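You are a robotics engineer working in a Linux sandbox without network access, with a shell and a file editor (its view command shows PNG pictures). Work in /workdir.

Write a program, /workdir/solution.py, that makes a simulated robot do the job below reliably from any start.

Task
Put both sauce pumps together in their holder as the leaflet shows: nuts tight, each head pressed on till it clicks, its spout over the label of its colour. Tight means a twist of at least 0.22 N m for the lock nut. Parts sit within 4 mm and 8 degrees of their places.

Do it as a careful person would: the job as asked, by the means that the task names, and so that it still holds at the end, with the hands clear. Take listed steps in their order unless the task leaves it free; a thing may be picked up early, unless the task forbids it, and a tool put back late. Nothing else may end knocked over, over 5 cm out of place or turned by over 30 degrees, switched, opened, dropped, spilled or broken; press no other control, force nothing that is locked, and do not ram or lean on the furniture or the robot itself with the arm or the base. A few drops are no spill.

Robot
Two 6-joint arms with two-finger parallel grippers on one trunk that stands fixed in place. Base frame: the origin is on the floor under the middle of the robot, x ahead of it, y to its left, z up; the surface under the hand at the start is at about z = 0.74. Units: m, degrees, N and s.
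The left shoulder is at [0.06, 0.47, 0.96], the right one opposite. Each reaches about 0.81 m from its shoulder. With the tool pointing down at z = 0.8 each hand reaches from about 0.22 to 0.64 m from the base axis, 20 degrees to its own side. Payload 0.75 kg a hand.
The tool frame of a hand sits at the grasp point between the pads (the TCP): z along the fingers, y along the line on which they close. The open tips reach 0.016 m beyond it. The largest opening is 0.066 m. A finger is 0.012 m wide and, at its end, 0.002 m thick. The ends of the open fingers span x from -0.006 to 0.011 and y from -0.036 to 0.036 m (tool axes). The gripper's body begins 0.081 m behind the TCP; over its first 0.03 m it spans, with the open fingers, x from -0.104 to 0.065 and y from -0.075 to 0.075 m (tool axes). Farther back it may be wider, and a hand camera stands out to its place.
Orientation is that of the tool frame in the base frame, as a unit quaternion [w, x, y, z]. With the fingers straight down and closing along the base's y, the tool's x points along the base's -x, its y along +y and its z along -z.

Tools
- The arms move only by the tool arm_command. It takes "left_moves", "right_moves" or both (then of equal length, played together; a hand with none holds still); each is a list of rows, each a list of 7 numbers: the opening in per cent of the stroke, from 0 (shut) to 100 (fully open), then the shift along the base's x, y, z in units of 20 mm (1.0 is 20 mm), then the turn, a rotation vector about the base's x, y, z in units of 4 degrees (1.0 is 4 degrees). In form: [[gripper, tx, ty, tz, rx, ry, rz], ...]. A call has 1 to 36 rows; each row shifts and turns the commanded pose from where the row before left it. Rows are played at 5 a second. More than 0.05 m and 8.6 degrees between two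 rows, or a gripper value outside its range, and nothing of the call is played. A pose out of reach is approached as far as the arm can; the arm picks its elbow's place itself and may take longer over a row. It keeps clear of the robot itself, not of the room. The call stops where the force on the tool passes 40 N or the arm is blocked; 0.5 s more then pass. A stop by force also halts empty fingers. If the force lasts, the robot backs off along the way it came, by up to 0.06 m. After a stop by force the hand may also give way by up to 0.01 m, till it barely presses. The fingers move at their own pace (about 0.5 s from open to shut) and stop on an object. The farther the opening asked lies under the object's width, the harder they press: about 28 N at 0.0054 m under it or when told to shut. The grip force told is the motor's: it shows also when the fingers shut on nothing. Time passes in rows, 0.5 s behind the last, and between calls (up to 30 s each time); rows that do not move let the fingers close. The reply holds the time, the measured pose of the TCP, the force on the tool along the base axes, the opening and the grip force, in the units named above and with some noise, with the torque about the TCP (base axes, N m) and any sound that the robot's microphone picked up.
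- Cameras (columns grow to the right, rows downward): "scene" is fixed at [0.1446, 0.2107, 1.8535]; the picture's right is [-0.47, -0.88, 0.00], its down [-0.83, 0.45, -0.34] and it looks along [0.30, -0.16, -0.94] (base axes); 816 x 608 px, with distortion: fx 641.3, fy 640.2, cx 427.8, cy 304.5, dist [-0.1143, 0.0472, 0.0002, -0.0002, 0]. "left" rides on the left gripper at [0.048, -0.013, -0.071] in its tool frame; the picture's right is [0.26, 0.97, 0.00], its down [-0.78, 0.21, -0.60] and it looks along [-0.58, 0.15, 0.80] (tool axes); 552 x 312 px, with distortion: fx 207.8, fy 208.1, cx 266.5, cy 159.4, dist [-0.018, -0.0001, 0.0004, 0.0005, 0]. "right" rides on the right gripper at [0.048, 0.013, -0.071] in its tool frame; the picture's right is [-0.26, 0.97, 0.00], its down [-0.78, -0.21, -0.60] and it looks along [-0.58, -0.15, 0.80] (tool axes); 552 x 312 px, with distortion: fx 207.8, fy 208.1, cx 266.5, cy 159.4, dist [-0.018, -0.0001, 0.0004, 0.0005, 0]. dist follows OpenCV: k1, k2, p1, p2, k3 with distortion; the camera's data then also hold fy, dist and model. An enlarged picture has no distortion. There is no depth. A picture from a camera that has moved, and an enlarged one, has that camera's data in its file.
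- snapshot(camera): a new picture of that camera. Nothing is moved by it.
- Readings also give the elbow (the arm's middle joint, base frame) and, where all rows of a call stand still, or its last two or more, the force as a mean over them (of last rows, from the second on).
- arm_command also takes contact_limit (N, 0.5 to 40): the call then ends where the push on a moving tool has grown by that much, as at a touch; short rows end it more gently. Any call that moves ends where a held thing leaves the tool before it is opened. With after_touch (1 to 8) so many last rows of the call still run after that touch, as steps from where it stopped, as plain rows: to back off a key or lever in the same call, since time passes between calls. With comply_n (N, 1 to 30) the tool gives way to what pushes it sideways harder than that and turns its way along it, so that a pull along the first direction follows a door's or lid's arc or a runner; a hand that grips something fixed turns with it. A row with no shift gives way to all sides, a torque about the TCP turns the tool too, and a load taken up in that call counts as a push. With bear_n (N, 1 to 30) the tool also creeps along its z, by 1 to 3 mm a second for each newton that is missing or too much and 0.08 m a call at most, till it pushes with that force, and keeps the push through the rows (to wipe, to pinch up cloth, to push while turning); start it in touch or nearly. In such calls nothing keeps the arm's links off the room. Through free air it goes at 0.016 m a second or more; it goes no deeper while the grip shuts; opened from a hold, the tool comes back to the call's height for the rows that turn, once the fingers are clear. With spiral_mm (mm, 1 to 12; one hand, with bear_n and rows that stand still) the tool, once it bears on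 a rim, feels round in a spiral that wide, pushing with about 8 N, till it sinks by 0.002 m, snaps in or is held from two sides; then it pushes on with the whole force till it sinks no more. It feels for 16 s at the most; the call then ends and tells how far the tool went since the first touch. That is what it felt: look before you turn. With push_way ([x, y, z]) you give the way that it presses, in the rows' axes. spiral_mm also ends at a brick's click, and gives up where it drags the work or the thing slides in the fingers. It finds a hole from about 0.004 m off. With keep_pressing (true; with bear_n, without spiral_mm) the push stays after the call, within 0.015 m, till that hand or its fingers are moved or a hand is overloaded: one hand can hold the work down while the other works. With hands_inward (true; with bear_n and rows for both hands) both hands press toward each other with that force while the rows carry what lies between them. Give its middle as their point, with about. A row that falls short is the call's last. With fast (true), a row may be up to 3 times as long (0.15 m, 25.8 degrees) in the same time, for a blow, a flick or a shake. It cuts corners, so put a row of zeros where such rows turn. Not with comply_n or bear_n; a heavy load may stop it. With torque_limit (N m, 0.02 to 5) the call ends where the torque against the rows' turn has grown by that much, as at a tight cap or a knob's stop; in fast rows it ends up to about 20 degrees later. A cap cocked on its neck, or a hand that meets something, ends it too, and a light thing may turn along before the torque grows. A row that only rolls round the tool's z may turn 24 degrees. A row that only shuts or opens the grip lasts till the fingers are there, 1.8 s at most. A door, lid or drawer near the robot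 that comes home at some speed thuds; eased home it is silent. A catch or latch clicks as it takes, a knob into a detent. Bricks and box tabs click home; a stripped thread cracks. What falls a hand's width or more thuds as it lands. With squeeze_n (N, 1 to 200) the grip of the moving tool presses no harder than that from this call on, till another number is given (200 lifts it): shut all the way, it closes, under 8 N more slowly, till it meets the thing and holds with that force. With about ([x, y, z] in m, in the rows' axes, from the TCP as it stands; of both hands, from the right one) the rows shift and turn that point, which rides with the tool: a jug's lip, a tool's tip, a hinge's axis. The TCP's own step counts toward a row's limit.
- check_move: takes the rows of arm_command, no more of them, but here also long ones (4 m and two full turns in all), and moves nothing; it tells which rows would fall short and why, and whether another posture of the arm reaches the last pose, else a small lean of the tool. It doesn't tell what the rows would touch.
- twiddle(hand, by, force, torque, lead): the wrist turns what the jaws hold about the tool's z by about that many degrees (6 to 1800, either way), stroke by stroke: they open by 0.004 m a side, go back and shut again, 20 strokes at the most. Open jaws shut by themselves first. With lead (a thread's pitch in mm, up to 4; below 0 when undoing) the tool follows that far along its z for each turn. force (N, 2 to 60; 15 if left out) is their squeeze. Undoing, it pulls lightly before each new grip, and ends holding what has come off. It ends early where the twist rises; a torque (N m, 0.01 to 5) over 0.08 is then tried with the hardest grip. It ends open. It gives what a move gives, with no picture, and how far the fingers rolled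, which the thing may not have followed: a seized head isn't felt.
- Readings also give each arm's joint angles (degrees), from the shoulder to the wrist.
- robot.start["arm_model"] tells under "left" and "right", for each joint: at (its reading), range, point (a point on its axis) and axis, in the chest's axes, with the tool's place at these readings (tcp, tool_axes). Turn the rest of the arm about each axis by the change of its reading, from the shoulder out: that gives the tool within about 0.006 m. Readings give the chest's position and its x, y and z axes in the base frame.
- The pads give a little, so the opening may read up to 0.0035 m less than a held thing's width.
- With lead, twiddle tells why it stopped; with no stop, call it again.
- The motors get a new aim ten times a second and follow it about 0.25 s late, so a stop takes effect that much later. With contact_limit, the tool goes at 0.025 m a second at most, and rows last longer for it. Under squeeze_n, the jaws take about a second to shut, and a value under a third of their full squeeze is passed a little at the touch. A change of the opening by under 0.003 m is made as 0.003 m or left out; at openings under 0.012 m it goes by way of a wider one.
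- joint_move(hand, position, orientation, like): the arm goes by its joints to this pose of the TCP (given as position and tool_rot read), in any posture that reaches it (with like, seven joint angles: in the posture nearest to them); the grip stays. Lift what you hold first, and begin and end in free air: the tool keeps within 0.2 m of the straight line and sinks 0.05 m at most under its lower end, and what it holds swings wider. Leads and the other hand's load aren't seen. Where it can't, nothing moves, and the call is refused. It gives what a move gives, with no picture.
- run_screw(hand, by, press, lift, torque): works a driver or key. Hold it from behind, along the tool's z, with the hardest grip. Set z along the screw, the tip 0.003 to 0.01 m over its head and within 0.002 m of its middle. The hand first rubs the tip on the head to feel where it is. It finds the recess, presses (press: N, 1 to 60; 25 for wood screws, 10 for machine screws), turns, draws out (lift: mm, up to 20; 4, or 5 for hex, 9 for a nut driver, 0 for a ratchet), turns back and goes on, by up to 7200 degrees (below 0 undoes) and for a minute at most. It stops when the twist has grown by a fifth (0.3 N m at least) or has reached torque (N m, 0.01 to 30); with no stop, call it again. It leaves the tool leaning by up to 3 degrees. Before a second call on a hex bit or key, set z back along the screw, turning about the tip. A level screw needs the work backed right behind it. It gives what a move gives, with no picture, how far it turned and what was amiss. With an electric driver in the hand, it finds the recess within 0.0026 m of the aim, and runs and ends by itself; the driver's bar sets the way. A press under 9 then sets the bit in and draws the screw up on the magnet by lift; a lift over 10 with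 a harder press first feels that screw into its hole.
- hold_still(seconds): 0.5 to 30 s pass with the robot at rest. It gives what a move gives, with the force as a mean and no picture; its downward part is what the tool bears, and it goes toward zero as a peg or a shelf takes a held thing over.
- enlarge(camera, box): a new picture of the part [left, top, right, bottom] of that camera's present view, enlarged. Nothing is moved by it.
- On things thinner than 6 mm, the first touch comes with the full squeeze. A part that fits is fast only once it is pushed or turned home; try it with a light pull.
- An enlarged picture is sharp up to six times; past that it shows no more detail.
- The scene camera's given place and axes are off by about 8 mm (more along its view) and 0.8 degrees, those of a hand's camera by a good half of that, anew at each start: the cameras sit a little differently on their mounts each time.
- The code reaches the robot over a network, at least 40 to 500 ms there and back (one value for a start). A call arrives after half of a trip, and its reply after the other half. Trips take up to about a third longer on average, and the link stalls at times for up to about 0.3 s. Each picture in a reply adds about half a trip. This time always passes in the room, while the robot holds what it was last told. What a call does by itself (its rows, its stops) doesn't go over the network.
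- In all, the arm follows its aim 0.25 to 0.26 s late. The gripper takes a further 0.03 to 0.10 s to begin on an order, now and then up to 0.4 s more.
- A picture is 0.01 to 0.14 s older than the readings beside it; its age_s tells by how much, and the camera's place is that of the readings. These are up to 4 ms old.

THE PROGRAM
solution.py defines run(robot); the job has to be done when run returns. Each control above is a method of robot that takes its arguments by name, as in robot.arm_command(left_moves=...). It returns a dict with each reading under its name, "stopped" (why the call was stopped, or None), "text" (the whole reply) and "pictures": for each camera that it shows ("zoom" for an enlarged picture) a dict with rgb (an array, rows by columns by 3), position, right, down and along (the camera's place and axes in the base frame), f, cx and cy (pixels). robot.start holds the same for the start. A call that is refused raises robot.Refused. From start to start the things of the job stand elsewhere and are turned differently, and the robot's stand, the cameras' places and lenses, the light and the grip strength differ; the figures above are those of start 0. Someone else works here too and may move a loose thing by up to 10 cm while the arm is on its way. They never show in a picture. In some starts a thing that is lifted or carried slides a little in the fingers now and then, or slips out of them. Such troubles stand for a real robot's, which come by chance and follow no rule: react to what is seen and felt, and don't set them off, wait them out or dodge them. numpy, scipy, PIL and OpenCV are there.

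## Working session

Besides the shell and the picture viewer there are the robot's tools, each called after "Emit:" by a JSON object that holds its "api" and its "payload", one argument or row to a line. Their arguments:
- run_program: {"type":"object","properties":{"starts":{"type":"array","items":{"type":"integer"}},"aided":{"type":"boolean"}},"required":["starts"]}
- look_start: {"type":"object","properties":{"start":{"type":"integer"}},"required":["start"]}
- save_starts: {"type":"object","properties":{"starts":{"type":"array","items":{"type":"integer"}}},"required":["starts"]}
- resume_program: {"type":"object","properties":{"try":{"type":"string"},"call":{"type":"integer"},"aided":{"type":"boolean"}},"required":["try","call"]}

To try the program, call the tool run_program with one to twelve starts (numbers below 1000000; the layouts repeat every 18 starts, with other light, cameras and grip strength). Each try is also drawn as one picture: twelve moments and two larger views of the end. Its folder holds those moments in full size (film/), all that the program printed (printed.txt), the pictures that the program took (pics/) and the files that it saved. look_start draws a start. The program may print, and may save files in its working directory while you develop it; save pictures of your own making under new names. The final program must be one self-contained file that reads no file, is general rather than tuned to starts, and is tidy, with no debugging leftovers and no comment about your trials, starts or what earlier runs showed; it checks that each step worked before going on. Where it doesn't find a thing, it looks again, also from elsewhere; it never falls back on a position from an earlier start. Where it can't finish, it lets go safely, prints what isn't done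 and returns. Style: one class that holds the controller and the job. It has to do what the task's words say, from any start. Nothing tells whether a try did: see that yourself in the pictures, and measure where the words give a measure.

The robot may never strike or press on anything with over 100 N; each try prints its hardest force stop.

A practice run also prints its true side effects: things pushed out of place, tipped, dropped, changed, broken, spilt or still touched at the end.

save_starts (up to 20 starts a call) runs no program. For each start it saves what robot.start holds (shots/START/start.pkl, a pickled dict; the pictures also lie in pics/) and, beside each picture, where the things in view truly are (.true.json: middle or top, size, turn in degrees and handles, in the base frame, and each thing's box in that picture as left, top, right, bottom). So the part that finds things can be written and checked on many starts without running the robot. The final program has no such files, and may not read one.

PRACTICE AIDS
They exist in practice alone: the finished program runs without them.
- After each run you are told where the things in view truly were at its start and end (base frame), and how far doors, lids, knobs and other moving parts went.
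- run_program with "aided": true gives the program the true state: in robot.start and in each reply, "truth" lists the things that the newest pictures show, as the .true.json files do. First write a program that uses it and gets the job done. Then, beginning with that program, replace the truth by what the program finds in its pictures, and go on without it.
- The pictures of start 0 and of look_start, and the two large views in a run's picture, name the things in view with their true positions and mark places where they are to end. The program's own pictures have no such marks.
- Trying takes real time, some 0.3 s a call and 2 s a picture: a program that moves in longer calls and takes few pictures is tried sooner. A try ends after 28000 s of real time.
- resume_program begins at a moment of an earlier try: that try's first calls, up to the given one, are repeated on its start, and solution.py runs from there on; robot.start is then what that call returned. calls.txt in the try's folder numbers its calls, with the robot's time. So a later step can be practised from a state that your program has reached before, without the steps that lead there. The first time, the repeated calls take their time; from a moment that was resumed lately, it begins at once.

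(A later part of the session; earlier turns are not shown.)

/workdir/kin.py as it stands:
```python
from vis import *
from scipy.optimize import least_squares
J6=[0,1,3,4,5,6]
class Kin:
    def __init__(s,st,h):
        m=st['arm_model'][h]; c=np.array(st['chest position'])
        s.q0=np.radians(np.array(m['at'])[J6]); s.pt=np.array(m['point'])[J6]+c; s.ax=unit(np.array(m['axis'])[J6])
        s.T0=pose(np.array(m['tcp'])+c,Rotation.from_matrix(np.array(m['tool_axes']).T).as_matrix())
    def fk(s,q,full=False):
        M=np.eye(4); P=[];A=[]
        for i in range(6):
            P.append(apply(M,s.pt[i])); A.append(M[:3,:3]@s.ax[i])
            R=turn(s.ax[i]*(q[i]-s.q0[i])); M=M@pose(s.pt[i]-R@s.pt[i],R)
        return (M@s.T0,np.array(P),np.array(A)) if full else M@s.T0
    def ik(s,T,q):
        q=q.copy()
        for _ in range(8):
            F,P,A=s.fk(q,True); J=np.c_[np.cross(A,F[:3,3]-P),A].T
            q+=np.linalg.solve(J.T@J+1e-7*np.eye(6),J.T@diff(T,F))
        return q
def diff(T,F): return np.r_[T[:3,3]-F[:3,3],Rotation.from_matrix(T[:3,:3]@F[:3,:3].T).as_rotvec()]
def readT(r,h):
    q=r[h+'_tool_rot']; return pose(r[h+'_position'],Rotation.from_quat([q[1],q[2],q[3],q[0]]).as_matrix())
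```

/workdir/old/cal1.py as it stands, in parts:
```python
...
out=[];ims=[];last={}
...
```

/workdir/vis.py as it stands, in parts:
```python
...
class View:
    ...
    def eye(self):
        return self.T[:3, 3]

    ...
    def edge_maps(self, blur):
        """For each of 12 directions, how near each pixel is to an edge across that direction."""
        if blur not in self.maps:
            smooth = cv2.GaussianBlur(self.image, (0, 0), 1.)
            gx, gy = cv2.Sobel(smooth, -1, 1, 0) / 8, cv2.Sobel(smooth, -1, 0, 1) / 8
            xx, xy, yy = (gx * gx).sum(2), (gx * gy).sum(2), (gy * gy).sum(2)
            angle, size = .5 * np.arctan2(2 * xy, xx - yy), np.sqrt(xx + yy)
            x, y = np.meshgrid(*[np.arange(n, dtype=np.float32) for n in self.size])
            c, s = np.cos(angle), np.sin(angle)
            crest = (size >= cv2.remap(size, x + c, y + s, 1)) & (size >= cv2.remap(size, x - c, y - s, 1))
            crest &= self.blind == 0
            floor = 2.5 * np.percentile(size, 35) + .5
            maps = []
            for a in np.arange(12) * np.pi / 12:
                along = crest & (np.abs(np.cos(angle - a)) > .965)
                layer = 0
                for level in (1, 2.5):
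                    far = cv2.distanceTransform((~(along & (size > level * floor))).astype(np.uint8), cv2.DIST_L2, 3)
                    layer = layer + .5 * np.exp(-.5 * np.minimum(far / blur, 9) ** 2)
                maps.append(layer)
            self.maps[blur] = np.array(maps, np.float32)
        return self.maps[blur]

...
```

View /workdir/v/a.png

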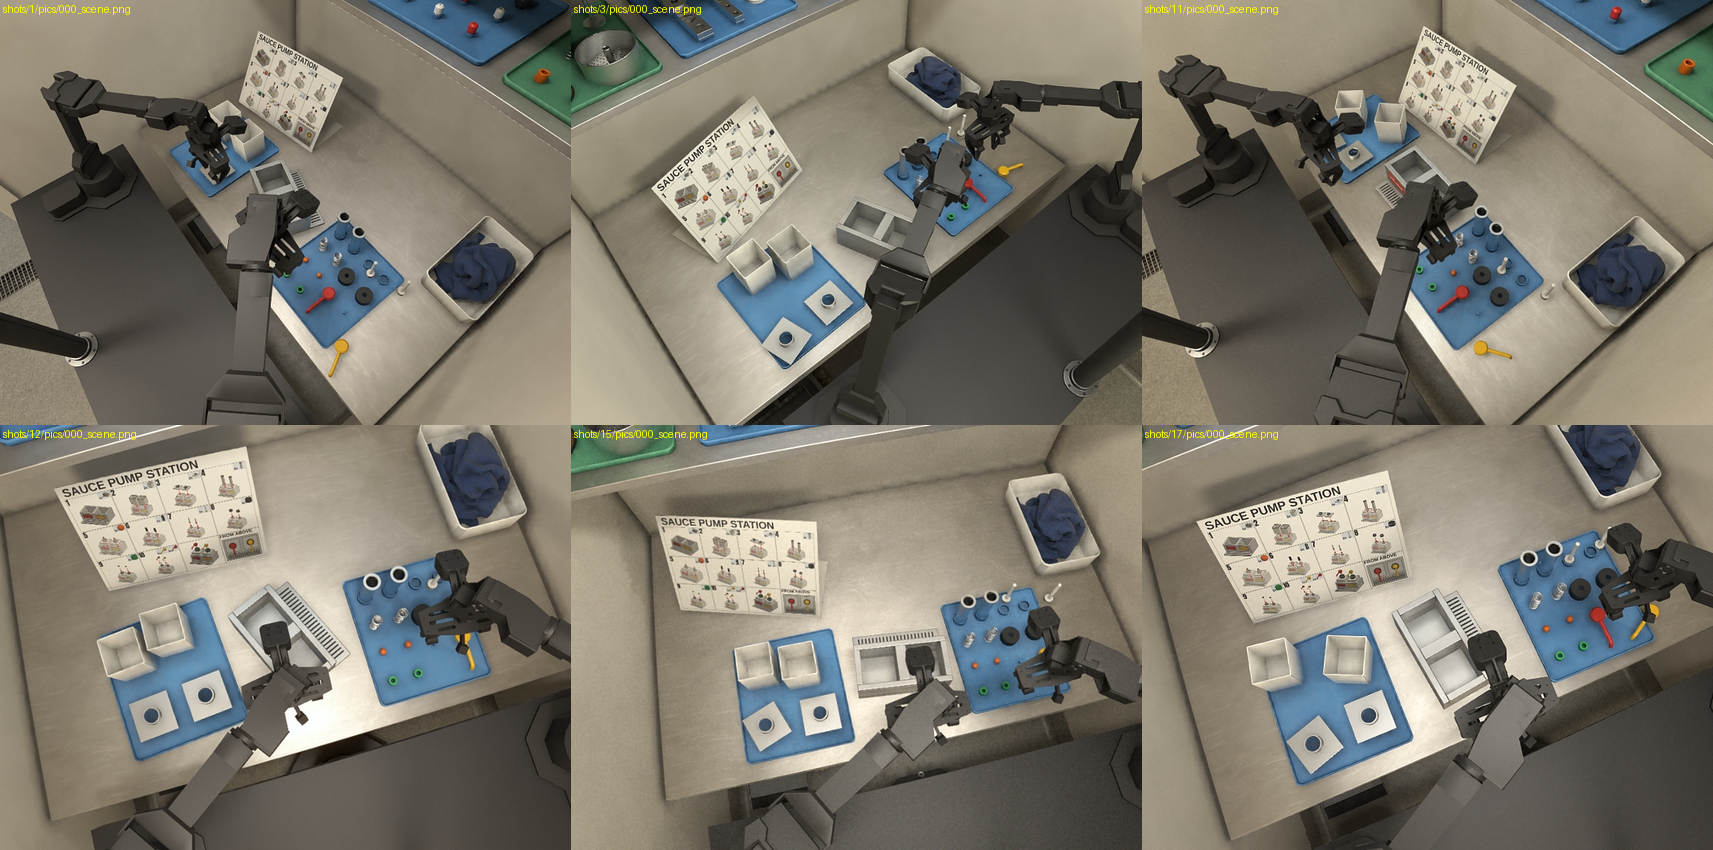

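```bash
cd /workdir; mkdir -p old src; mv cal1.py cal2.py cal3.py fing.py fing2.py fr1.py fr2.py old/; cp kin.py vis.py shapes.py lib0.py old/
python3 - <<'EOF'
import pickle
D=pickle.load(open('runs/006_start0/data.pkl','rb'))
for i in (11,12): print({k:v for k,v in D[i]['pic'].items() if k!='rgb'})
print(D[11]['r'])
st=pickle.load(open('shots/0/start.pkl','rb')); print({k:v for k,v in st['pictures']['right'].items() if k!='rgb'}); print(st['arm_model']['right'])
EOF
cat > src/a_geom.py <<'EOF'
"""Put two sauce pumps together in their holder.

The hand cameras fit edge models of the parts. One Kalman filter holds the parts' poses together
with what is wrong in the arms' readings and in the cameras' mounts. The left hand sets in jars
and covers, the right hand everything else. Lengths are in metres and angles in radians.
"""
from types import SimpleNamespace as Record

import cv2
import numpy as np
from scipy.linalg import block_diag
from scipy.spatial.transform import Rotation

DEG = np.pi / 180
UP = np.array([0., 0., 1.])
JOINTS = [0, 1, 3, 4, 5, 6]


# ---------------------------------------------------------------- geometry

def turn(vector):
    return Rotation.from_rotvec(vector).as_matrix()


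def pose(p=(0, 0, 0), R=None, yaw=0.):
    T = np.eye(4)
    T[:3, :3] = turn(UP * yaw) if R is None else R
    T[:3, 3] = p
    return T


def inv(T):
    return pose(-T[:3, :3].T @ T[:3, 3], T[:3, :3].T)


def apply(T, P):
    return np.asarray(P, float) @ T[:3, :3].T + T[:3, 3]


def norm(v):
    return np.linalg.norm(v, axis=-1)


def unit(v):
    return v / np.maximum(norm(v), 1e-12)[..., None]


def wrap(angle, period=2 * np.pi):
    return (angle + period / 2) % period - period / 2


def heading(angle):
    return np.stack([np.cos(angle), np.sin(angle), 0 * angle], -1)


def bearing(v):
    return np.arctan2(v[1], v[0])


def lean(T):
    """How far the frame's z is from upright."""
    return np.arccos(np.clip(T[2, 2], -1, 1))


def raised(T, height):
    return pose(UP * height) @ T


def small(step):
    """The motion made of the shift step[:3] and the turn step[3:]."""
    return pose(step[:3], turn(step[3:]))


def about(pivot, step):
    """The same, turning about pivot."""
    return pose(pivot) @ small(step) @ pose(-pivot)


def gap(T, F):
    """The shift and turn that take the frame F to T."""
    return np.r_[T[:3, 3] - F[:3, 3], Rotation.from_matrix(T[:3, :3] @ F[:3, :3].T).as_rotvec()]


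def between(A, B, s):
    return about(A[:3, 3], s * gap(B, A)) @ A


def lever(T, pivot):
    """Takes a small motion in the frame T to the same motion in base axes about pivot."""
    R = T[:3, :3]
    return np.block([[R, np.cross(R.T, pivot - T[:3, 3]).T], [np.zeros((3, 3)), R]])


def aimed(point, yaw, tilt, depth=0.):
    """The tool pose that points down, tilted toward yaw, with point that far beyond its TCP."""
    R = turn(UP * yaw) @ turn([0, np.pi - tilt, 0])
    return pose(np.asarray(point, float) - depth * R[:, 2], R)


# ---------------------------------------------------------------- the arms

def chain(arm, q):
    """The tool pose at the joint angles q, with a point on each joint's axis and the axes."""
    M, points, axes = np.eye(4), [], []
    for point, axis, R in zip(arm.points, arm.axes, turn(arm.axes * (q - arm.rest)[:, None])):
        points.append(apply(M, point))
        axes.append(M[:3, :3] @ axis)
        M = M @ pose(point - R @ point, R)
    return M @ arm.tool, np.array(points), np.array(axes)


def jacobian(points, axes, pivot):
    return np.c_[np.cross(axes, pivot - points), axes].T


def solve(arm, T, q):
    """Joint angles near q that give the tool pose T."""
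    for _ in range(20):
        F, points, axes = chain(arm, q)
        J, miss = jacobian(points, axes, F[:3, 3]), gap(T, F)
        if norm(miss) < 1e-6:
            break
        step = np.linalg.solve(J.T @ J + 1e-6 * np.eye(6), J.T @ miss)
        q = q + step / max(1, abs(step).max() / .3)
    return q


def loads(arm, q):
    """Roughly the torque of the arm's own weight on each joint."""
    T, points, axes = chain(arm, q)
    weights = ((points[1:3].mean(0), 8, 2), (points[[2, 4]].mean(0), 7, 4), (apply(T, [0, 0, -.11]), 9, 6))
    return sum(-w * jacobian(points, axes, at)[2] * (np.arange(6) < carriers) for at, w, carriers in weights)


def stretch(arm, T):
    """How far the wrist is from the shoulder at the tool pose T."""
    return norm(apply(T, [0, 0, -.2]) - arm.points[1])


EOF
cat > src/b_shapes.py <<'EOF'
# ---------------------------------------------------------------- models of the parts
# A model is a list of pieces. Wires give edges: a sharp edge has no radius, a round rod shows two
# outlines. Solids hide what is behind them. Spots have a known colour.

def wire(points, tangents, radius=0.):
    points = np.array(points, float)
    return [('wire', np.c_[points, unit(np.broadcast_to(tangents, points.shape)), np.full(len(points), radius)])]


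def line(a, b, radius=0., spacing=.006):
    a, b = np.array(a, float), np.array(b, float)
    n = max(2, int(norm(b - a) / spacing))
    return wire(a + np.outer((np.arange(n) + .5) / n, b - a), b - a, radius)


def frame(x, y0, y1, z, shift=0., spacing=.006):
    corners = [(shift - x, y0, z), (shift + x, y0, z), (shift + x, y1, z), (shift - x, y1, z)]
    return sum((line(corners[i - 1], corners[i], 0, spacing) for i in range(4)), [])


def square(half, z, shift=0., spacing=.006):
    return frame(half, -half, half, z, shift, spacing)


def ring(radius, z, n=32):
    a = np.arange(n) * 2 * np.pi / n
    return wire(radius * heading(a) + UP * z, heading(a + np.pi / 2))


def coil(radius, z0, z1, turns, thickness):
    s = np.linspace(0, 1, int(turns * 14))
    a = 2 * np.pi * turns * s
    rise = UP * (z1 - z0) / (2 * np.pi * turns * radius)
    return wire(radius * heading(a) + np.outer(z0 + s * (z1 - z0), UP), heading(a + np.pi / 2) + rise, thickness)


def block(x0, x1, y0, y1, z0, z1):
    return [('solid', np.c_[np.r_[np.eye(3), -np.eye(3)], [x1, y1, z1, -x0, -y0, -z0]])]


def rod(radius, z0, z1, spacing=.005):
    sides = np.c_[heading(np.arange(20) * np.pi / 10), np.full(20, .985 * radius)]
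    outline = line(UP * z0, UP * z1, radius, spacing) if spacing else []
    return outline + [('solid', np.r_[sides, [[0, 0, 1, z1], [0, 0, -1, -z0]]])]


def spots(colour, radius, z, n=8):
    return [(colour, radius * heading(np.arange(n) * 2 * np.pi / n) + UP * z)]


def model(pieces, period=0., sunk=0.):
    """period is the turn after which the part looks the same; a tray's stand hides it up to sunk."""
    wires = [data for kind, data in pieces if kind == 'wire']
    return Record(wires=np.concatenate(wires) if wires else np.zeros((0, 7)),
                  solids=[data for kind, data in pieces if kind == 'solid'],
                  balls=[data for kind, data in pieces if kind == 'ball'],
                  spots=[piece for piece in pieces if piece[0] not in ('wire', 'solid', 'ball')],
                  period=period, sunk=sunk)


def holder_model():
    pieces = frame(.122, -.0615, .0615, .095) + frame(.122, -.1155, -.0615, .012)
    pieces += frame(.122, -.1155, .0615, 0, spacing=.012) + block(-.122, .122, -.1155, .0615, 0, .012)
    pieces += block(-.122, .122, .047, .0615, 0, .095) + block(-.122, .122, -.0615, -.047, 0, .095)
    pieces += block(-.013, .013, -.06, .06, 0, .095)
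    for side in (-1, 1):
        pieces += square(.047, .095, .06 * side) + block(*sorted((.107 * side, .122 * side)), -.06, .06, 0, .095)
        for y in (-.0615, .0615):
            pieces += line((.122 * side, y, .012), (.122 * side, y, .095), 0, .008)
    return model(pieces + spots('pale', .06, .095), 2 * np.pi)


def jar_model():
    pieces = square(.0453, .11) + square(.0433, .11) + square(.045, 0) + block(-.045, .045, -.045, .045, 0, .11)
    for x in (-.0445, .0445):
        for y in (-.0445, .0445):
            pieces += line((x, y, 0), (x, y, .11), 0, .012)
    return model(pieces + spots('pale', .04, .11) + spots('pale', .04, .03), np.pi / 2)


def head_model(colour):
    pieces = ring(.02, .02) + ring(.0165, .023) + rod(.02, .015, .02, 0)
    pieces += line((.022, 0, .013), (.075, 0, .013), .0055, .004)
    return model(pieces + spots(colour, .012, .023) + [(colour, np.linspace((.025, 0, .013), (.075, 0, .013), 8))],
                 2 * np.pi)


def finger_lines(width, side):
    """Corners of a finger's tip and the ways its four edges run back from there, in the tool frame."""
    tip = np.array([[-2.45, 0, 18.3], [7.35, 0, 18.3], [7.35, 2.4, 18.3], [-2.45, 2.4, 18.3]]) / 1000
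    back = np.array([[-.358, .097, -1], [.193, .097, -1], [.193, .437, -1], [-.358, .437, -1]])
    return (tip + [0, width / 2, 0]) * [1, side, 1], back * [1, side, 1]


def fingers_model(width):
    pieces = []
    for side in (-1, 1):
        tip, back = finger_lines(width, side)
        pieces += line(tip[0], tip[1], 0, .0012)
        for i in (0, 2):
            pieces += line(tip[i] + .002 * back[i], tip[i] + .04 * back[i], 0, .002)
    return model(pieces)


MODELS = {
    'holder': holder_model(),
    'jar': jar_model(),
    'cover': model(square(.0485, .012) + block(-.0485, .0485, -.0485, .0485, .01, .012) + ring(.021, .031)
                   + ring(.0168, .031) + rod(.021, .012, .031) + spots('pale', .038, .012), np.pi / 2),
    'barrel': model(ring(.0205, .126) + ring(.0145, .126) + rod(.016, 0, .12, .008) + rod(.0205, .12, .126, 0)
                    + spots('pale', .0175, .126) + spots('black', .004, .126), sunk=.016),
    'ball': model([('ball', (.008, .008))] + spots('orange', .003, .01)),
    'spring': model(coil(.011, .001, .059, 9.5, .0008), 2 * np.pi),
    'plunger': model(ring(.0125, .018, 20) + ring(.005, .1, 10) + rod(.0125, 0, .018, 0) + rod(.005, .018, .1)
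                     + spots('pale', .009, .018) + [('pale', np.linspace(UP * .02, UP * .1, 8))]),
    'nut': model(ring(.026, .025) + ring(.026, 0) + ring(.007, .025, 16) + rod(.026, 0, .025)
                 + spots('black', .018, .025)),
    'collar': model(ring(.011, .014, 24) + ring(.011, 0, 24) + ring(.0055, .013, 12) + rod(.011, 0, .014)
                    + spots('green', .008, .014)),
    'red head': head_model('red'),
    'yellow head': head_model('yellow'),
}


def outline(shape, eye):
    """Points and tangents of the model's edges as seen from eye, all in its own frame."""
    P, D, r = shape.wires[:, :3], shape.wires[:, 3:6], shape.wires[:, 6:]
    for radius, z in shape.balls:
        view = unit(eye - UP * z)
        flat = unit(np.cross(view, [.3, .5, .1]))
        a = np.arange(16)[:, None] * np.pi / 16
        P, D = np.tile(UP * z, (16, 1)), flat * np.cos(a) + np.cross(view, flat) * np.sin(a)
        r = np.full((16, 1), radius)
    toward = eye - P - ((eye - P) * D).sum(1, keepdims=True) * D
    k = np.minimum(r / np.maximum(norm(toward), 1e-6)[:, None], 1)
    middle, aside = P + r * k * unit(toward), r * np.sqrt(1 - k * k) * np.cross(D, unit(toward))
    thick = r[:, 0] > 0
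    return np.r_[middle + aside, (middle - aside)[thick]], np.r_[D, D[thick]]


def hidden(shape, P, eye):
    """Which points lie behind the model's solids, all in its own frame."""
    covered = np.zeros(len(P), bool)
    for planes in shape.solids:
        a, b = (X @ planes[:, :3].T - planes[:, 3] + .0004 for X in (P, eye))
        s = a / np.where(a == b, 1, a - b)
        enter, leave = np.where((a > 0) & (b <= 0), s, 0).max(1), np.where((a <= 0) & (b > 0), s, 1).min(1)
        covered |= (enter < leave) & ~((a > 0) & (b > 0)).any(1)
    return covered


def unhidden(P, eye, bodies):
    keep = np.ones(len(P), bool)
    for shape, T in bodies:
        back = inv(T)
        keep[keep] = ~hidden(shape, apply(back, P[keep]), apply(back, eye))
    return keep


def edges(shape, T, eye, others=(), floor=-1.):
    """The edges of the model at T that show from eye, above the height floor in its own frame."""
    P, D = outline(shape, apply(inv(T), eye))
    P, D = apply(T, P[P[:, 2] >= floor]), D[P[:, 2] >= floor] @ T[:3, :3].T
    keep = unhidden(P, eye, [(shape, T), *others])
    return P[keep], D[keep]


EOF
cat > src/c_vision.py <<'EOF'
# ---------------------------------------------------------------- pictures
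# A view holds an undistorted picture, its lens, its camera's pose T and the pixels behind fingers.

def camera_pose(picture):
    axes = np.array([picture[key] for key in ('right', 'down', 'along')]).T
    return pose(picture['position'], Rotation.from_matrix(axes).as_matrix())


def new_view(picture):
    rgb = np.ascontiguousarray(picture['rgb'], np.uint8)
    return Record(rgb=rgb, image=rgb.astype(np.float32), size=np.array(rgb.shape[1::-1]), f=picture['f'],
                  centre=np.array([picture['cx'], picture['cy']]) - .5, T=camera_pose(picture),
                  blind=np.zeros(rgb.shape[:2], np.uint8), maps={})


def project(view, P):
    c = (P - view.T[:3, 3]) @ view.T[:3, :3]
    return view.centre + view.f * c[..., :2] / np.maximum(c[..., 2:], 1e-4)


def pixels(view, uv):
    i = np.clip(np.round(uv), 0, view.size - 1).astype(int)
    return i[..., 1], i[..., 0]


def shows(view, uv, border=3):
    return ((uv >= border) & (uv < view.size - 1 - border)).all(-1) & (view.blind[pixels(view, uv)] == 0)


def across(view, P, D):
    """Directions in the picture at right angles to the edges."""
    d = unit(project(view, P + 1e-4 * D) - project(view, P))
    return np.stack([d[..., 1], -d[..., 0]], -1)


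def blank_out(view, corners, margin):
    """Mark the outline of a convex body as blind."""
    depth = apply(inv(view.T), corners)[:, 2]
    if depth.min() > .003:
        hull = cv2.convexHull(np.clip(project(view, corners), -2e4, 2e4).astype(np.int32))
        cv2.fillConvexPoly(view.blind, hull, 1)
        cv2.polylines(view.blind, [hull], True, 1, 3 + int(2 * margin * view.f / depth.max()))


def colour_map(view, name):
    """How well each pixel has the named colour, from 0 to 1."""
    if name not in view.maps:
        hue, rich, bright = cv2.split(cv2.cvtColor(view.image / 255, cv2.COLOR_RGB2HSV))
        dark = bright < .42 * np.percentile(bright[view.blind == 0], 70)
        bands = {'red': (-20, 11, .55), 'orange': (9, 32, .62), 'yellow': (33, 62, .6), 'green': (85, 170, .35),
                 'blue': (-170, -125, .3)}
        masks = {key: ((hue - low) % 360 < high - low) & (rich > least) & (bright > .12)
                 for key, (low, high, least) in bands.items()}
        masks['pale'] = ~np.any(list(masks.values()), 0) & ~dark
        masks['black'] = dark
        view.maps.update({key: cv2.GaussianBlur(mask.astype(np.float32), (0, 0), 1) for key, mask in masks.items()})
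    return view.maps[name]


def edge_maps(view, blur):
    """For each of 12 directions, how near each pixel is to an edge across that direction."""
    if blur not in view.maps:
        smooth = cv2.GaussianBlur(view.image, (0, 0), 1.)
        gx, gy = cv2.Sobel(smooth, -1, 1, 0) / 8, cv2.Sobel(smooth, -1, 0, 1) / 8
        xx, xy, yy = (gx * gx).sum(2), (gx * gy).sum(2), (gy * gy).sum(2)
        angle, size = .5 * np.arctan2(2 * xy, xx - yy), np.sqrt(xx + yy)
        x, y = np.meshgrid(*[np.arange(n, dtype=np.float32) for n in view.size])
        c, s = np.cos(angle), np.sin(angle)
        crest = (size >= cv2.remap(size, x + c, y + s, 1)) & (size >= cv2.remap(size, x - c, y - s, 1))
        crest &= view.blind == 0
        floor = 2.5 * np.percentile(size, 35) + .5
        maps = np.zeros((12, *size.shape), np.uint8)
        for k in range(12):
            along = crest & (np.abs(np.cos(angle - k * np.pi / 12)) > .965)
            for level in (1, 2.5):
                far = cv2.distanceTransform((~(along & (size > level * floor))).astype(np.uint8), cv2.DIST_L2, 3)
                maps[k] += (127 * np.exp(-.5 * np.minimum(far / blur, 9) ** 2)).astype(np.uint8)
        view.maps[blur] = maps
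    return view.maps[blur]


def agreement(view, uv, n, blur):
    """How well edges lie under the pixels uv, across the directions n, and which of these pixels show."""
    k = np.round(np.arctan2(n[..., 1], n[..., 0]) * 12 / np.pi).astype(int) % 12
    seen = shows(view, uv)
    return edge_maps(view, blur)[(k, *pixels(view, uv))] / 254 * seen, seen


def crossings(view, uv, n, reach):
    """Offsets and weights of the edges met along the directions n through the pixels uv."""
    s = np.arange(-reach - 3, reach + 3.1, .5)
    t = np.stack([-n[:, 1], n[:, 0]], 1)
    profile = 0
    for side in (-1.5, -.5, .5, 1.5):
        at = ((uv + side * t)[:, None] + s[:, None] * n[:, None]).astype(np.float32)
        profile = profile + cv2.remap(view.image, at, None, cv2.INTER_LINEAR, borderMode=cv2.BORDER_REPLICATE) / 4
    x = np.arange(-5, 6)
    kernel = x * np.exp(-.5 * (x / 1.6) ** 2)
    slope = norm(cv2.filter2D(profile, -1, (2 * kernel / (kernel @ x))[None]))
    a, b, c = slope[:, 4:-6], slope[:, 5:-5], slope[:, 6:-4]
    offset = s[5:-5] + .25 * np.clip((a - c) / np.minimum(a - 2 * b + c, -1e-6), -1, 1)
    floor = min(2.5 * np.percentile(slope, 25) + .5, 5.)
    weight = np.where((b >= a) & (b > c) & (b > floor), np.sqrt(b / (b + 8 * floor)), 0)
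    return offset, weight * shows(view, uv[:, None] + s[5:-5, None] * n[:, None], 1)


def flow(view, P, pivot):
    """How the pixels of the points P move with a shift and a turn about pivot."""
    c = apply(inv(view.T), P)
    g = np.concatenate([np.tile(np.eye(2), (len(P), 1, 1)), -c[:, :2, None] / c[:, 2:, None]], 2)
    g = view.f / c[:, 2:, None] * g @ view.T[:3, :3].T
    return np.concatenate([g, np.cross((P - pivot)[:, None], g)], 2)


def settle(view, trace, pivot, spread, step, widths):
    """Draw the edges given by trace(motion) onto those of the picture, beginning at step.

    spread is the covariance of the shift and turn about pivot before this picture."""
    prior = np.linalg.inv(spread)
    for width in widths:
        P, D = trace(about(pivot, step))
        keep = shows(view, project(view, P))
        if keep.sum() < 8:
            return None
        P, D = P[keep], D[keep]
        n = across(view, P, D)
        J = np.einsum('ni,nij->nj', n, flow(view, P, pivot + step[:3]))
        offset, weight = crossings(view, project(view, P), n, np.ceil(2.5 * width + 1))
        change, trust = np.zeros(6), min(1., 40 / len(J)) / width ** 2
        for _ in range(6):
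            miss = offset - (J @ change)[:, None]
            w = weight * np.exp(-.5 * (miss / width) ** 2)
            w /= w.sum(1, keepdims=True) + .12
            H = trust * J.T * w.sum(1) @ J + prior
            change = change + np.linalg.solve(H, trust * J.T @ (w * miss).sum(1) - prior @ (step + change))
        step = step + change
    near = (weight * np.exp(-.5 * (miss / (1.2 * width)) ** 2)).max(1)
    return Record(step=step, spread=np.linalg.inv(H), count=len(J), support=np.minimum(near / .45, 1).mean(),
                  surprise=np.sqrt(step @ prior @ step))


def fit(view, trace, pivot, spread):
    """Try many placings within spread, settle the likeliest few and give the best of them."""
    P, D = trace(np.eye(4))
    keep = shows(view, project(view, P))
    if keep.sum() < 8:
        return None
    thin = slice(None, None, 1 + keep.sum() // 150)
    P, D = P[keep][thin], D[keep][thin]
    uv, n, J = project(view, P), across(view, P, D), flow(view, P, pivot)
    root, chance = np.linalg.cholesky(spread), np.random.default_rng(0)
    blur = 2. if np.sqrt(((J @ root) ** 2).sum(2).mean()) < 8 else 4.
    draws = np.r_[np.zeros((1, 6)), 1.3 * chance.standard_normal((2500, 6))]
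    for scatter in (.35, .12, 0):
        value, seen = agreement(view, uv + np.einsum('nij,kj->kni', J @ root, draws), n, blur)
        merit = (value + .25 * ~seen).mean(1) - .004 * (draws ** 2).sum(1)
        draws = draws[np.argsort(-merit)[:40]]
        if scatter:
            draws = np.r_[draws, np.repeat(draws, 20, 0) + scatter * chance.standard_normal((800, 6))]
    starts = []
    for step in draws @ root.T:
        if len(starts) < 3 and all(norm(J @ (step - other)).mean() > blur for other in starts):
            starts.append(step)
    results = [settle(view, trace, pivot, spread, step, (blur, 1.5, 1., .7)) for step in starts]
    return max(filter(None, results), key=lambda r: r.support - .004 * r.surprise ** 2, default=None)


def scan(views, shape, area, z, others=(), spacing=.002, blur=1.5):
    """Places and turns in area (x0, x1, y0, y1) where the upright model suits the views, best first."""
    size = norm(shape.wires[:, :2]).max(initial=.008)
    yaws = np.arange(0, shape.period, max(1.6 * spacing / size, 4 * DEG)) if shape.period else [0.]
    tile = np.arange(-.024 + spacing / 2, .024, spacing)
    tile = np.stack(np.meshgrid(tile, tile, [0.]), -1).reshape(-1, 3)
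    found = []
    for x in np.arange(area[0] + .024, area[1] + .024, .048):
        for y in np.arange(area[2] + .024, area[3] + .024, .048):
            for yaw in yaws:
                T = pose((x, y, z), yaw=yaw)
                tint = tinted(views, shape, T, tile)
                shifts = tile[tint > .45]
                if len(shifts):
                    merit = matched(views, shape, T, shifts, others, blur) * tint[tint > .45] ** .5
                    found.append((merit.max(), pose(shifts[merit.argmax()]) @ T))
    best = []
    for merit, T in sorted(found, key=lambda item: -item[0]):
        if len(best) < 8 and all(norm(T[:3, 3] - other[:3, 3]) > .016 for _, other in best):
            best.append((merit, T))
    return best


def tinted(views, shape, T, shifts):
    """For each shift of the model, the share of its spots that have their colour in the views."""
    if not shape.spots:
        return np.ones(len(shifts))
    good, count = 0, 0
    for view in views:
        for colour, points in shape.spots:
            uv = project(view, apply(T, points) + shifts[:, None])
            seen = shows(view, uv)
            good, count = good + (colour_map(view, colour)[pixels(view, uv)] * seen).sum(1), count + seen.sum(1)
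    return good / (count + 1)


def matched(views, shape, T, shifts, others, blur):
    """For each shift of the model, the share of its edges that the views bear out."""
    good, count = np.zeros(len(shifts)), 0
    for view in views:
        P, D = edges(shape, T, view.T[:3, 3], others, shape.sunk - 1e-6)
        thin = slice(None, None, 1 + len(P) // 90)
        P, D = P[thin], D[thin]
        if len(P) and shows(view, project(view, P)).any():
            value, seen = agreement(view, project(view, P + shifts[:, None]), across(view, P, D), blur)
            good, count = good + value.sum(1) / len(P), count + seen.mean(1)
    return good / (count + .3)


EOF
```

```text
{'position': array([ 0.2802, -0.2089,  0.9246]), 'right': array([0.2576, 0.9662, 0.009 ]), 'down': array([ 0.7725, -0.2114,  0.5988]), 'along': array([ 0.5804, -0.1474, -0.8008]), 'f': 197.9, 'cx': 266.4, 'cy': 160.9, 'age_s': 0.018}
{'position': array([ 0.2802, -0.2089,  0.9245]), 'right': array([0.2575, 0.9663, 0.0087]), 'down': array([ 0.7726, -0.2112,  0.5987]), 'along': array([ 0.5803, -0.1475, -0.8009]), 'f': 818.9, 'cx': 150.2, 'cy': 584.2, 'age_s': 0.023}
{'stopped': None, 't': 17.9, 'left_position': [0.2999, 0.5489, 1.0554], 'left_tool_rot': [0.001, 0.001, 1.0, -0.008], 'left_force': [-0.3, -0.4, -1.0], 'left_mean force': [-1.07, -0.74, -0.43], 'left_wrist_torque': [0.02, -0.03, 0.03], 'left_grip_width': 0.066, 'left_finger_force': 0.0, 'left_joint angles': [-18.9, -20.0, 0.0, 111.4, 0.9, 88.9, -19.0], 'left_elbow': [0.0159, 0.455, 1.2621], 'right_position': [0.3284, -0.221, 0.8549], 'right_tool_rot': [0.003, 0.001, 1.0, 0.004], 'right_force': [1.2, -0.4, 1.7], 'right_mean force': [0.57, 0.31, 1.28], 'right_wrist_torque': [-0.06, 0.06, -0.02], 'right_grip_width': 0.066, 'right_finger_force':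 0.1, 'right_joint angles': [42.8, 13.3, 0.0, 114.4, 0.1, 51.8, 42.7], 'right_elbow': [0.153, -0.3841, 1.238], "right joints allow a turn about the tool's z of": [130.0, -210.0], 'chest position': [0.0001, 0.0001, 0.9598], 'chest axes': [[1.0, 0.0, 0.0], [0.0, 1.0, 0.0], [0.0, 0.0, 1.0]], 'truth': [{'name': 'sauce pump holder', 'centre': [0.422, 0.013, 0.787], 'size': [0.244, 0.177, 0.095], 'yaw': 85.0, 'tilt': 0, 'foot_top_z': [0.74, 0.835]}, {'name': 'square sauce jar', 'centre': [0.562, 0.402, 0.8], 'size': [0.091, 0.091, 0.11], 'yaw': 143.0, 'tilt': 0, 'foot_top_z': [0.745, 0.855]}, {'name': 'jar cover', 'centre': [0.388, 0.397, 0.76], 'size': [0.097, 0.097, 0.031], 'yaw': -92.0, 'tilt': 0, 'foot_top_z': [0.745, 0.776]}, {'name': 'pump barrel', 'centre': [0.535, -0.191, 0.808], 'size': [0.041, 0.041, 0.126], 'yaw': -90.0, 'tilt': 0, 'foot_top_z': [0.745, 0.871]}, {'name': 'pump plunger', 'centre': [0.535, -0.326, 0.795], 'size': [0.025, 0.025, 0.1], 'yaw': -90.0, 'tilt': 0, 'foot_top_z': [0.745, 0.845]}, {'name': 'return spring', 'centre': [0.46, -0.191, 0.775], 'size': [0.024, 0.024, 0.06], 'yaw': -90.0, 'tilt': 0, 'foot_top_z': [0.745, 0.805]}, {'name': 'valve ball', 'centre': [0.39, -0.191, 0.753], 'size': [0.016, 0.016, 0.016], 'yaw': -90.0, 'tilt': 0, 'foot_top_z': [0.745, 0.761]}, {'name': 'portion collar', 'centre': [0.315, -0.191, 0.752], 'size': [0.022, 0.022, 0.014], 'yaw': -90.0, 'tilt': 0, 'foot_top_z': [0.745, 0.759]}, {'name': 'square sauce jar', 'centre': [0.533, 0.255, 0.8], 'size': [0.091, 0.091, 0.11], 'yaw': -92.0, 'tilt': 0, 'foot_top_z': [0.745, 0.855]}, {'name': 'jar cover', 'centre': [0.368, 0.261, 0.76], 'size': [0.097, 0.097, 0.031], 'yaw': 179.0, 'tilt': 0, 'foot_top_z': [0.745, 0.776]}, {'name': 'pump barrel', 'centre': [0.535, -0.256, 0.808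], 'size': [0.041, 0.041, 0.126], 'yaw': -90.0, 'tilt': 0, 'foot_top_z': [0.745, 0.871]}, {'name': 'pump plunger', 'centre': [0.572, -0.416, 0.795], 'size': [0.025, 0.025, 0.1], 'yaw': -75.0, 'tilt': 0, 'foot_top_z': [0.745, 0.845]}, {'name': 'return spring', 'centre': [0.46, -0.256, 0.775], 'size': [0.024, 0.024, 0.06], 'yaw': -90.0, 'tilt': 0, 'foot_top_z': [0.745, 0.805]}, {'name': 'valve ball', 'centre': [0.39, -0.256, 0.753], 'size': [0.016, 0.016, 0.016], 'yaw': -90.0, 'tilt': 0, 'foot_top_z': [0.745, 0.761]}, {'name': 'portion collar', 'centre': [0.315, -0.256, 0.752], 'size': [0.022, 0.022, 0.014], 'yaw': -90.0, 'tilt': 0, 'foot_top_z': [0.745, 0.759]}, {'name': 'lock nut', 'centre': [0.45, -0.313, 0.757], 'size': [0.052, 0.052, 0.025], 'yaw': -90.0, 'tilt': 0, 'foot_top_z': [0.745, 0.77]}]}
{'position': array([ 0.2919, -0.2303,  1.166 ]), 'right': array([ 0.2535,  0.9673, -0.0102]), 'down': array([ 0.7843, -0.1994,  0.5875]), 'along': array([ 0.5662, -0.1569, -0.8092]), 'f': 207.8, 'cx': 266.5, 'cy': 159.4, 'fy': 208.1, 'dist': array([-0.018 , -0.0001,  0.0004,  0.0005,  0.    ]), 'model': 'radial', 'age_s': 0.029}
{'at': [39.0, 0.97, 0.0, 82.13, 0.12, 97.78, 38.8], 'range': [[-175.0, 175.0], [-104.0, 70.0], [0.0, 0.0], [2.0, 178.0], [-175.0, 175.0], [-105.0, 126.0], [-175.0, 175.0]], 'point': [[0.06, -0.47, -0.0481], [0.06, -0.47, 0.0], [0.06, -0.47, 0.0], [0.1102, -0.4293, 0.2989], [0.2645, -0.3043, 0.323], [0.3417, -0.2419, 0.335], [0.3403, -0.2427, 0.2302]], 'axis': [[0.0, 0.0, 1.0], [-0.6294, 0.7771, 0.0], [0.0, 0.0, 0.0], [-0.6294, 0.7771, 0.0], [0.7715, 0.6248, 0.1201], [-0.6296, 0.7769, 0.0021], [-0.0133, -0.0081, -0.9999]], 'slides': [False, False, False, False, False, False, False], 'tcp': [0.3391, -0.2435, 0.1352], 'tool_axes': [[-0.9999, -0.003, 0.0125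], [-0.0031, 1.0, -0.0081], [-0.0125, -0.0081, -0.9999]]}
```

```bash
cd /workdir; cat > src/d_ctl.py <<'EOF'
# ---------------------------------------------------------------- the controller and the job

TABLE, TRAY = .74, .745
STRAY = np.square([.001] * 3 + [.2 * DEG] * 3)
SAGGING = [1, 2, 4]
SURVEY = ((.28, .36, 1.03, 0, 5), (.42, .38, 1.03, -5, 10), (.44, .30, 1.01, 20, 28), (.40, .16, 1.03, 25, 12),
          (.36, .10, 1.02, 55, 18), (.27, .16, 1.02, 60, 5), (.36, .20, 1.02, -45, 8))


class PumpFitter:
    """Sees, moves and does the job."""

    def __init__(self, robot):
        self.robot = robot
        self.doubt = np.zeros((0, 0))
        self.things = []
        self.left, self.right = self.new_arm('left', 1), self.new_arm('right', -1)
        self.read(robot.start)

    # ------------------------------------------------------------ what is known, and how well

    def new_slot(self, sigmas):
        first = len(self.doubt)
        self.doubt = block_diag(self.doubt, np.diag(np.square(sigmas)))
        return np.arange(first, len(self.doubt))

    def new_arm(self, name, side):
        start = self.robot.start
        given, picture = start['arm_model'][name], start['pictures'][name]
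        chest = pose(start['chest position'], Rotation.from_matrix(np.array(start['chest axes']).T).as_matrix())
        tool = chest @ pose(given['tcp'], Rotation.from_matrix(np.array(given['tool_axes']).T).as_matrix())
        rest, mount = np.array(given['at'])[JOINTS] * DEG, inv(tool) @ camera_pose(picture)
        return Record(name=name, side=side, tool=tool, rest=rest, q=rest, lens=picture, given_mount=mount,
                      points=apply(chest, np.array(given['point'])[JOINTS]),
                      axes=unit(np.array(given['axis'])[JOINTS] @ chest[:3, :3].T),
                      offsets=np.zeros(6), offset_slot=self.new_slot([2.2 * DEG] * 6),
                      sag=np.zeros(6), sag_slot=self.new_slot([.2 * DEG] * 3),
                      mount=mount, mount_slot=self.new_slot([.003, .003, .008] + [.5 * DEG] * 3),
                      stray=np.eye(4), stray_slot=self.new_slot(np.sqrt(STRAY)),
                      band=np.array([.22, .7, .6, .25, .3, .4]) * DEG, lag=np.zeros(6),
                      width=.066, opening=.066, load=None)

    def new_thing(self, kind, T):
        thing = Record(kind=kind, shape=MODELS[kind], T=T, slot=self.new_slot([0] * 6), arm=None, seated=False)
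        self.things.append(thing)
        return thing

    def reset(self, slot, variances, keep=0.):
        self.doubt[slot] *= keep
        self.doubt[:, slot] *= keep
        self.doubt[slot, slot] += variances

    def suppose(self, thing, T, across, up, tilt, spin):
        """Take the thing to be at T, give or take so much, whatever was known of it."""
        thing.T = T if thing.arm is None else inv(self.tool(thing.arm)) @ T
        self.reset(thing.slot, np.square([across, across, up, tilt, tilt, spin]))

    def loosen(self, thing, across, up=0., tilt=0., spin=0.):
        self.reset(thing.slot, np.square([across, across, up, tilt, tilt, spin]), 1.)

    def forget_stray(self, arm, keep=0.):
        """The part of an arm's error that no constant explains fades as its posture changes."""
        arm.stray = small(keep * gap(arm.stray, np.eye(4)))
        self.reset(arm.stray_slot, (1 - keep ** 2) * STRAY, keep)

    def correct(self, change):
        for arm in (self.left, self.right):
            arm.offsets = arm.offsets + change[arm.offset_slot]
            arm.sag[SAGGING] += change[arm.sag_slot]
            arm.mount = arm.mount @ small(change[arm.mount_slot])
            arm.stray = arm.stray @ small(change[arm.stray_slot])
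        for thing in self.things:
            thing.T = thing.T @ small(change[thing.slot])

    def bias(self, arm, q):
        return arm.offsets + arm.sag * loads(arm, q)

    def tool(self, arm, q=None):
        """Where the tool truly is."""
        q = arm.q if q is None else q
        return chain(arm, q + self.bias(arm, q))[0] @ arm.stray

    def where(self, thing):
        return thing.T if thing.arm is None else self.tool(thing.arm) @ thing.T

    def tool_sway(self, arm, q, pivot):
        """How the tool's pose, taken about pivot, depends on all the unknowns."""
        T, points, axes = chain(arm, q + self.bias(arm, q))
        J = np.zeros((6, len(self.doubt)))
        J[:, arm.offset_slot] = jacobian(points, axes, pivot)
        J[:, arm.sag_slot] = (J[:, arm.offset_slot] * loads(arm, q))[:, SAGGING]
        J[:, arm.stray_slot] = lever(T, pivot)
        return J

    def seen_sway(self, arm, q, thing, pivot):
        """The same for a thing's pose as the arm's camera sees it."""
        J = -self.tool_sway(arm, q, pivot)
        J[:, arm.mount_slot] = -lever(self.tool(arm, q) @ arm.mount, pivot)
        J[:, thing.slot] = lever(self.where(thing), pivot)
        return J if thing.arm is None else J + self.tool_sway(thing.arm, thing.arm.q, pivot)

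    # ------------------------------------------------------------ seeing

    def other(self, arm):
        return self.left if arm is self.right else self.right

    def photograph(self, arm, points=None, finest=.00018):
        """A picture by the arm's camera, enlarged round the points if there are any."""
        lens = arm.lens
        size = np.array(lens['rgb'].shape[1::-1], float)
        low, high = np.zeros(2), size
        if points is not None:
            c = apply(inv(self.tool(arm) @ arm.mount), points)
            slope = np.clip(c[:, :2] / np.maximum(c[:, 2:], .01), -1.4, 1.4)
            uv = lens['f'] * slope * (1 + lens['dist'][0] * norm(slope)[:, None] ** 2) + [lens['cx'], lens['cy']]
            share = max((np.ptp(uv, axis=0) / size).max(), finest * lens['f'] / np.median(c[:, 2]), 1 / 6)
            half = size * min(share, 1) / 2
            middle = np.clip((uv.min(0) + uv.max(0)) / 2, half, size - half)
            low, high = middle - half, middle + half
        reply = self.robot.enlarge(camera=arm.name, box=[int(round(v)) for v in (*low, *high)])
        view = new_view(reply['pictures']['zoom'])
        self.moved(arm, solve(arm, view.T @ inv(arm.given_mount), arm.q))
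        view.arm, view.q = arm, arm.q
        self.place_view(view)
        for hand in (self.left, self.right):
            for side in (-1, 1):
                tip, back = finger_lines(hand.width, side)
                corners = apply(self.tool(hand), np.r_[tip, tip + .075 * back])
                blank_out(view, corners, .0006 if hand is arm else .0025)
        return view

    def place_view(self, view):
        view.T = self.tool(view.arm, view.q) @ view.arm.mount
        return view

    def bodies(self, but=()):
        return [(thing.shape, self.where(thing)) for thing in self.things if all(thing is not t for t in but)]

    def sight(self, view, thing, least=.6, learn=True):
        """Fit the thing in the view and, if the fit is good, learn from it. Gives the fit's support."""
        T, eye = self.where(thing), self.place_view(view).T[:3, 3]
        floor = thing.shape.sunk - 1e-6 if thing.arm is None else -1.
        P, _ = edges(thing.shape, T, eye, floor=floor)
        if not len(P):
            return 0.
        pivot = P.mean(0)
        others = [(shape, F) for shape, F in self.bodies([thing]) if not unhidden(P, eye, [(shape, F)]).all()]
        J, way = self.seen_sway(view.arm, view.q, thing, pivot), pivot - eye
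        blur = block_diag(np.outer(way, way) * .006 ** 2 + np.eye(3) * .00012 ** 2,
                          np.eye(3) * (.00015 / norm(P - pivot).max() + .001) ** 2)
        spread = J @ self.doubt @ J.T + blur
        result = fit(view, lambda M: edges(thing.shape, M @ T, eye, others, floor), pivot, spread)
        if result is None or result.count < 12 or result.surprise > 5:
            return 0.
        if learn and result.support >= least:
            gain = np.linalg.solve(spread, J @ self.doubt).T
            self.correct(gain @ result.step)
            self.doubt -= gain @ (spread - result.spread) @ gain.T
        return result.support

    def find_mount(self, arm):
        """Learn where the camera sits from the outline of its own fingers."""
        fingers = self.new_thing('holder', np.eye(4))
        fingers.arm, fingers.shape = arm, fingers_model(arm.width)
        corners = apply(self.tool(arm), fingers.shape.wires[:, :3])
        for points in (None, corners):
            view = self.photograph(arm, points)
            view.blind[:] = 0
            level = np.percentile(view.image.max(2), 75)
            view.image = np.minimum(view.image, .5 * level) * 200 / level
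            self.sight(view, fingers)
        self.things.remove(fingers)

    # ------------------------------------------------------------ moving

    def moved(self, arm, q):
        self.forget_stray(arm, np.exp(-norm((q - arm.q)[:5]) / (50 * DEG)))
        arm.lag, arm.q = arm.lag - (q - arm.q), q

    def read(self, reply):
        for arm in (self.left, self.right):
            w, *xyz = reply[arm.name + '_tool_rot']
            T = pose(reply[arm.name + '_position'], Rotation.from_quat([*xyz, w]).as_matrix())
            self.moved(arm, solve(arm, T, np.array(reply[arm.name + '_joint angles'])[JOINTS] * DEG))
            arm.width = reply[arm.name + '_grip_width']
        self.reply = reply

    def joints_for(self, arm, G, q):
        """The readings at which the tool is truly at G."""
        true = solve(arm, G @ inv(arm.stray), q + self.bias(arm, q))
        return true - self.bias(arm, true - self.bias(arm, q))

    def play(self, arm, aims, rest=1, **options):
        """Lead the arm's command through the joint angles aims."""
        rows, last = [], chain(arm, arm.q + arm.lag)[0]
        grip = float(np.clip(arm.opening / .066 * 100, 0, 100))
        for q in aims:
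            T = chain(arm, q)[0]
            step, last = gap(T, last), T
            n = int(max(norm(step[:3]) / .048, norm(step[3:]) / (8.3 * DEG))) + 1
            rows += [[grip, *(step[:3] / .02 / n).tolist(), *(step[3:] / (4 * DEG) / n).tolist()]] * n
        rows += [[grip, 0, 0, 0, 0, 0, 0]] * rest
        if len(aims):
            arm.lag = aims[-1] - arm.q
        for first in range(0, len(rows), 36):
            self.read(self.robot.arm_command(**{arm.name + '_moves': rows[first:first + 36]}, **options))
            if self.reply['stopped']:
                break

    def glide(self, arm, *goals, pace=.03, **options):
        """Go straight from one true tool pose to the next, leading each joint by its friction."""
        T, q, lag, aims = self.tool(arm), arm.q, arm.lag, []
        begin, way = q, np.zeros(6)
        for goal in goals:
            miss = gap(goal, T)
            n = int(max(norm(miss[:3]), norm(miss[3:]) * .26) / pace) + 1
            for k in range(1, n + 1):
                target = self.joints_for(arm, between(T, goal, k / n), q)
                moving = abs(target - q) > np.array([.02, .04, .06, .07, .07, .2]) * DEG
                way = np.where(moving, np.sign(target - q), way)
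                q, lag = np.where(moving, target, q), np.where(moving, way * arm.band, lag)
                aims.append(q + lag)
            T = goal
        self.play(arm, aims, **options)
        sliding = (way != 0) & (abs(arm.q - begin) > .04 * DEG)
        arm.lag = np.where(sliding, way * arm.band, np.clip(arm.lag, -arm.band, arm.band))
EOF
cat > src/e_job.py <<'EOF'

    def survey_views(self):
        views = []
        for arm in (self.left, self.right):
            self.glide(arm, self.parking(arm))
        for arm in (self.left, self.right):
            self.find_mount(arm)
            for x, y, z, yaw, tilt in SURVEY:
                self.glide(arm, aimed((x, y * arm.side, z), -yaw * DEG * arm.side, tilt * DEG))
                views.append(self.photograph(arm))
            self.glide(arm, self.parking(arm))
        return views

    def parking(self, arm):
        return aimed((.33, .40 * arm.side, 1.04), 0, 10 * DEG)
EOF
cat > src/dev.py <<'EOF'


import pickle, os, time, sys, traceback
np.set_printoptions(precision=2, suppress=True, linewidth=200)
class Counter:
    def __init__(s, robot):
        s._r = robot; s.n = 0; s.start = robot.start; s.Refused = robot.Refused; s.truth = robot.start.get('truth')
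    def __getattr__(s, k):
        f = getattr(s._r, k)
        def g(**kw):
            s.n += 1
            r = f(**kw)
            if r.get('truth') is not None: s.truth = r['truth']
            return r
        return g
def slim(view):
    return Record(**{k: v for k, v in vars(view).items() if k not in ('image', 'maps')})
def fat(view):
    view.image = view.rgb.astype(np.float32); view.maps = {}; return view
LOG = None
def log(*a):
    global LOG
    if LOG is None: LOG = open('log.txt', 'a')
    print(*a, file=LOG, flush=True)
def dump(job, name, **extra):
    d = {k: v for k, v in vars(job).items() if k != 'robot'}
    d['reply'] = {k: v for k, v in job.reply.items() if k != 'pictures'}
    pickle.dump((d, extra), open(name, 'wb'))
EOF
cat > src/x.py <<'EOF'
def run(robot):
    job = PumpFitter(Counter(robot))
    views = job.survey_views()
    dump(job, 'survey.pkl', views=[slim(v) for v in views])
    rng = np.random.default_rng(0); arm = job.right; out = []
    for p, tilt in (((.45, -.25, .96), 30), ((.50, -.02, 1.0), 35)):
        for i in range(4):
            P = np.array(p) + rng.normal(0, .015, 3)
            G = aimed(P, bearing(P - arm.points[1]), tilt * DEG)
            for k in range(6):
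                q0, lag0 = arm.q, arm.lag; t = job.joints_for(arm, G, arm.q)
                job.glide(arm, G)
                log(i, k, 'miss', gap(G, job.tool(arm))[:3] * 1000, 'want', (t - q0) / DEG, 'lag', lag0 / DEG, 'got', (arm.q - q0) / DEG)
EOF
cat > mk.sh <<'EOF'
#!/bin/bash
cd /workdir
if [ "$1" = final ]; then cat src/a_geom.py src/b_shapes.py src/c_vision.py src/d_ctl.py src/e_job.py src/f_run.py > solution.py
else cat src/a_geom.py src/b_shapes.py src/c_vision.py src/d_ctl.py src/e_job.py src/dev.py > core.py; cat core.py src/${1:-x}.py > solution.py; fi
python3 -c "import ast;ast.parse(open('solution.py').read())"
EOF
chmod +x mk.sh; ./mk.sh
```

```text
(no output)
```

Emit:
{"api": "run_program", "payload": {
  "starts": [0]
}}

```text
start 0: the program ran to its end; ended at 113 s after 84 calls; force stops 0; side effects: none; picture: runs/011_start0/film.png
truly, at the start (base frame, m): sauce pump holder middle [0.422, 0.013, 0.787], turned 85.0 degrees; square sauce jar middle [0.562, 0.402, 0.8], turned 143.0 degrees; jar cover middle [0.388, 0.397, 0.76], turned -92.0 degrees; pump barrel middle [0.535, -0.191, 0.808], turned -90.0 degrees; pump plunger middle [0.535, -0.326, 0.795], turned -90.0 degrees; return spring middle [0.46, -0.191, 0.775], turned -90.0 degrees; valve ball middle [0.39, -0.191, 0.753], turned -90.0 degrees; portion collar middle [0.315, -0.191, 0.752], turned -90.0 degrees; square sauce jar middle [0.533, 0.255, 0.8], turned -92.0 degrees; jar cover middle [0.368, 0.261, 0.76], turned 179.0 degrees; pump barrel middle [0.535, -0.256, 0.808], turned -90.0 degrees; pump plunger middle [0.572, -0.416, 0.795], turned -75.0 degrees; return spring middle [0.46, -0.256, 0.775], turned -90.0 degrees; valve ball middle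 [0.39, -0.256, 0.753], turned -90.0 degrees; portion collar middle [0.315, -0.256, 0.752], turned -90.0 degrees; lock nut middle [0.45, -0.313, 0.757], turned -90.0 degrees
truly, at the end (base frame, m): sauce pump holder middle [0.422, 0.013, 0.787], turned 85.0 degrees; square sauce jar middle [0.562, 0.402, 0.8], turned 143.0 degrees; jar cover middle [0.388, 0.397, 0.76], turned -92.0 degrees; pump barrel middle [0.535, -0.191, 0.808], turned -90.0 degrees; pump plunger middle [0.535, -0.326, 0.795], turned -90.0 degrees; return spring middle [0.46, -0.191, 0.775], turned -90.0 degrees; valve ball middle [0.39, -0.191, 0.753], turned -90.0 degrees; portion collar middle [0.315, -0.191, 0.752], turned -90.0 degrees; square sauce jar middle [0.533, 0.255, 0.8], turned -92.0 degrees; jar cover middle [0.368, 0.261, 0.76], turned 179.0 degrees; pump barrel middle [0.535, -0.256, 0.808], turned -90.0 degrees; pump plunger middle [0.572, -0.416, 0.795], turned -75.0 degrees; return spring middle [0.46, -0.256, 0.775], turned -90.0 degrees; valve ball middle [0.39, -0.256, 0.753], turned -90.0 degrees; portion collar middle [0.315, -0.256, 0.752], turned -90.0 degrees; lock nut middle [0.45, -0.313, 0.757], turned -90.0 degrees
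```

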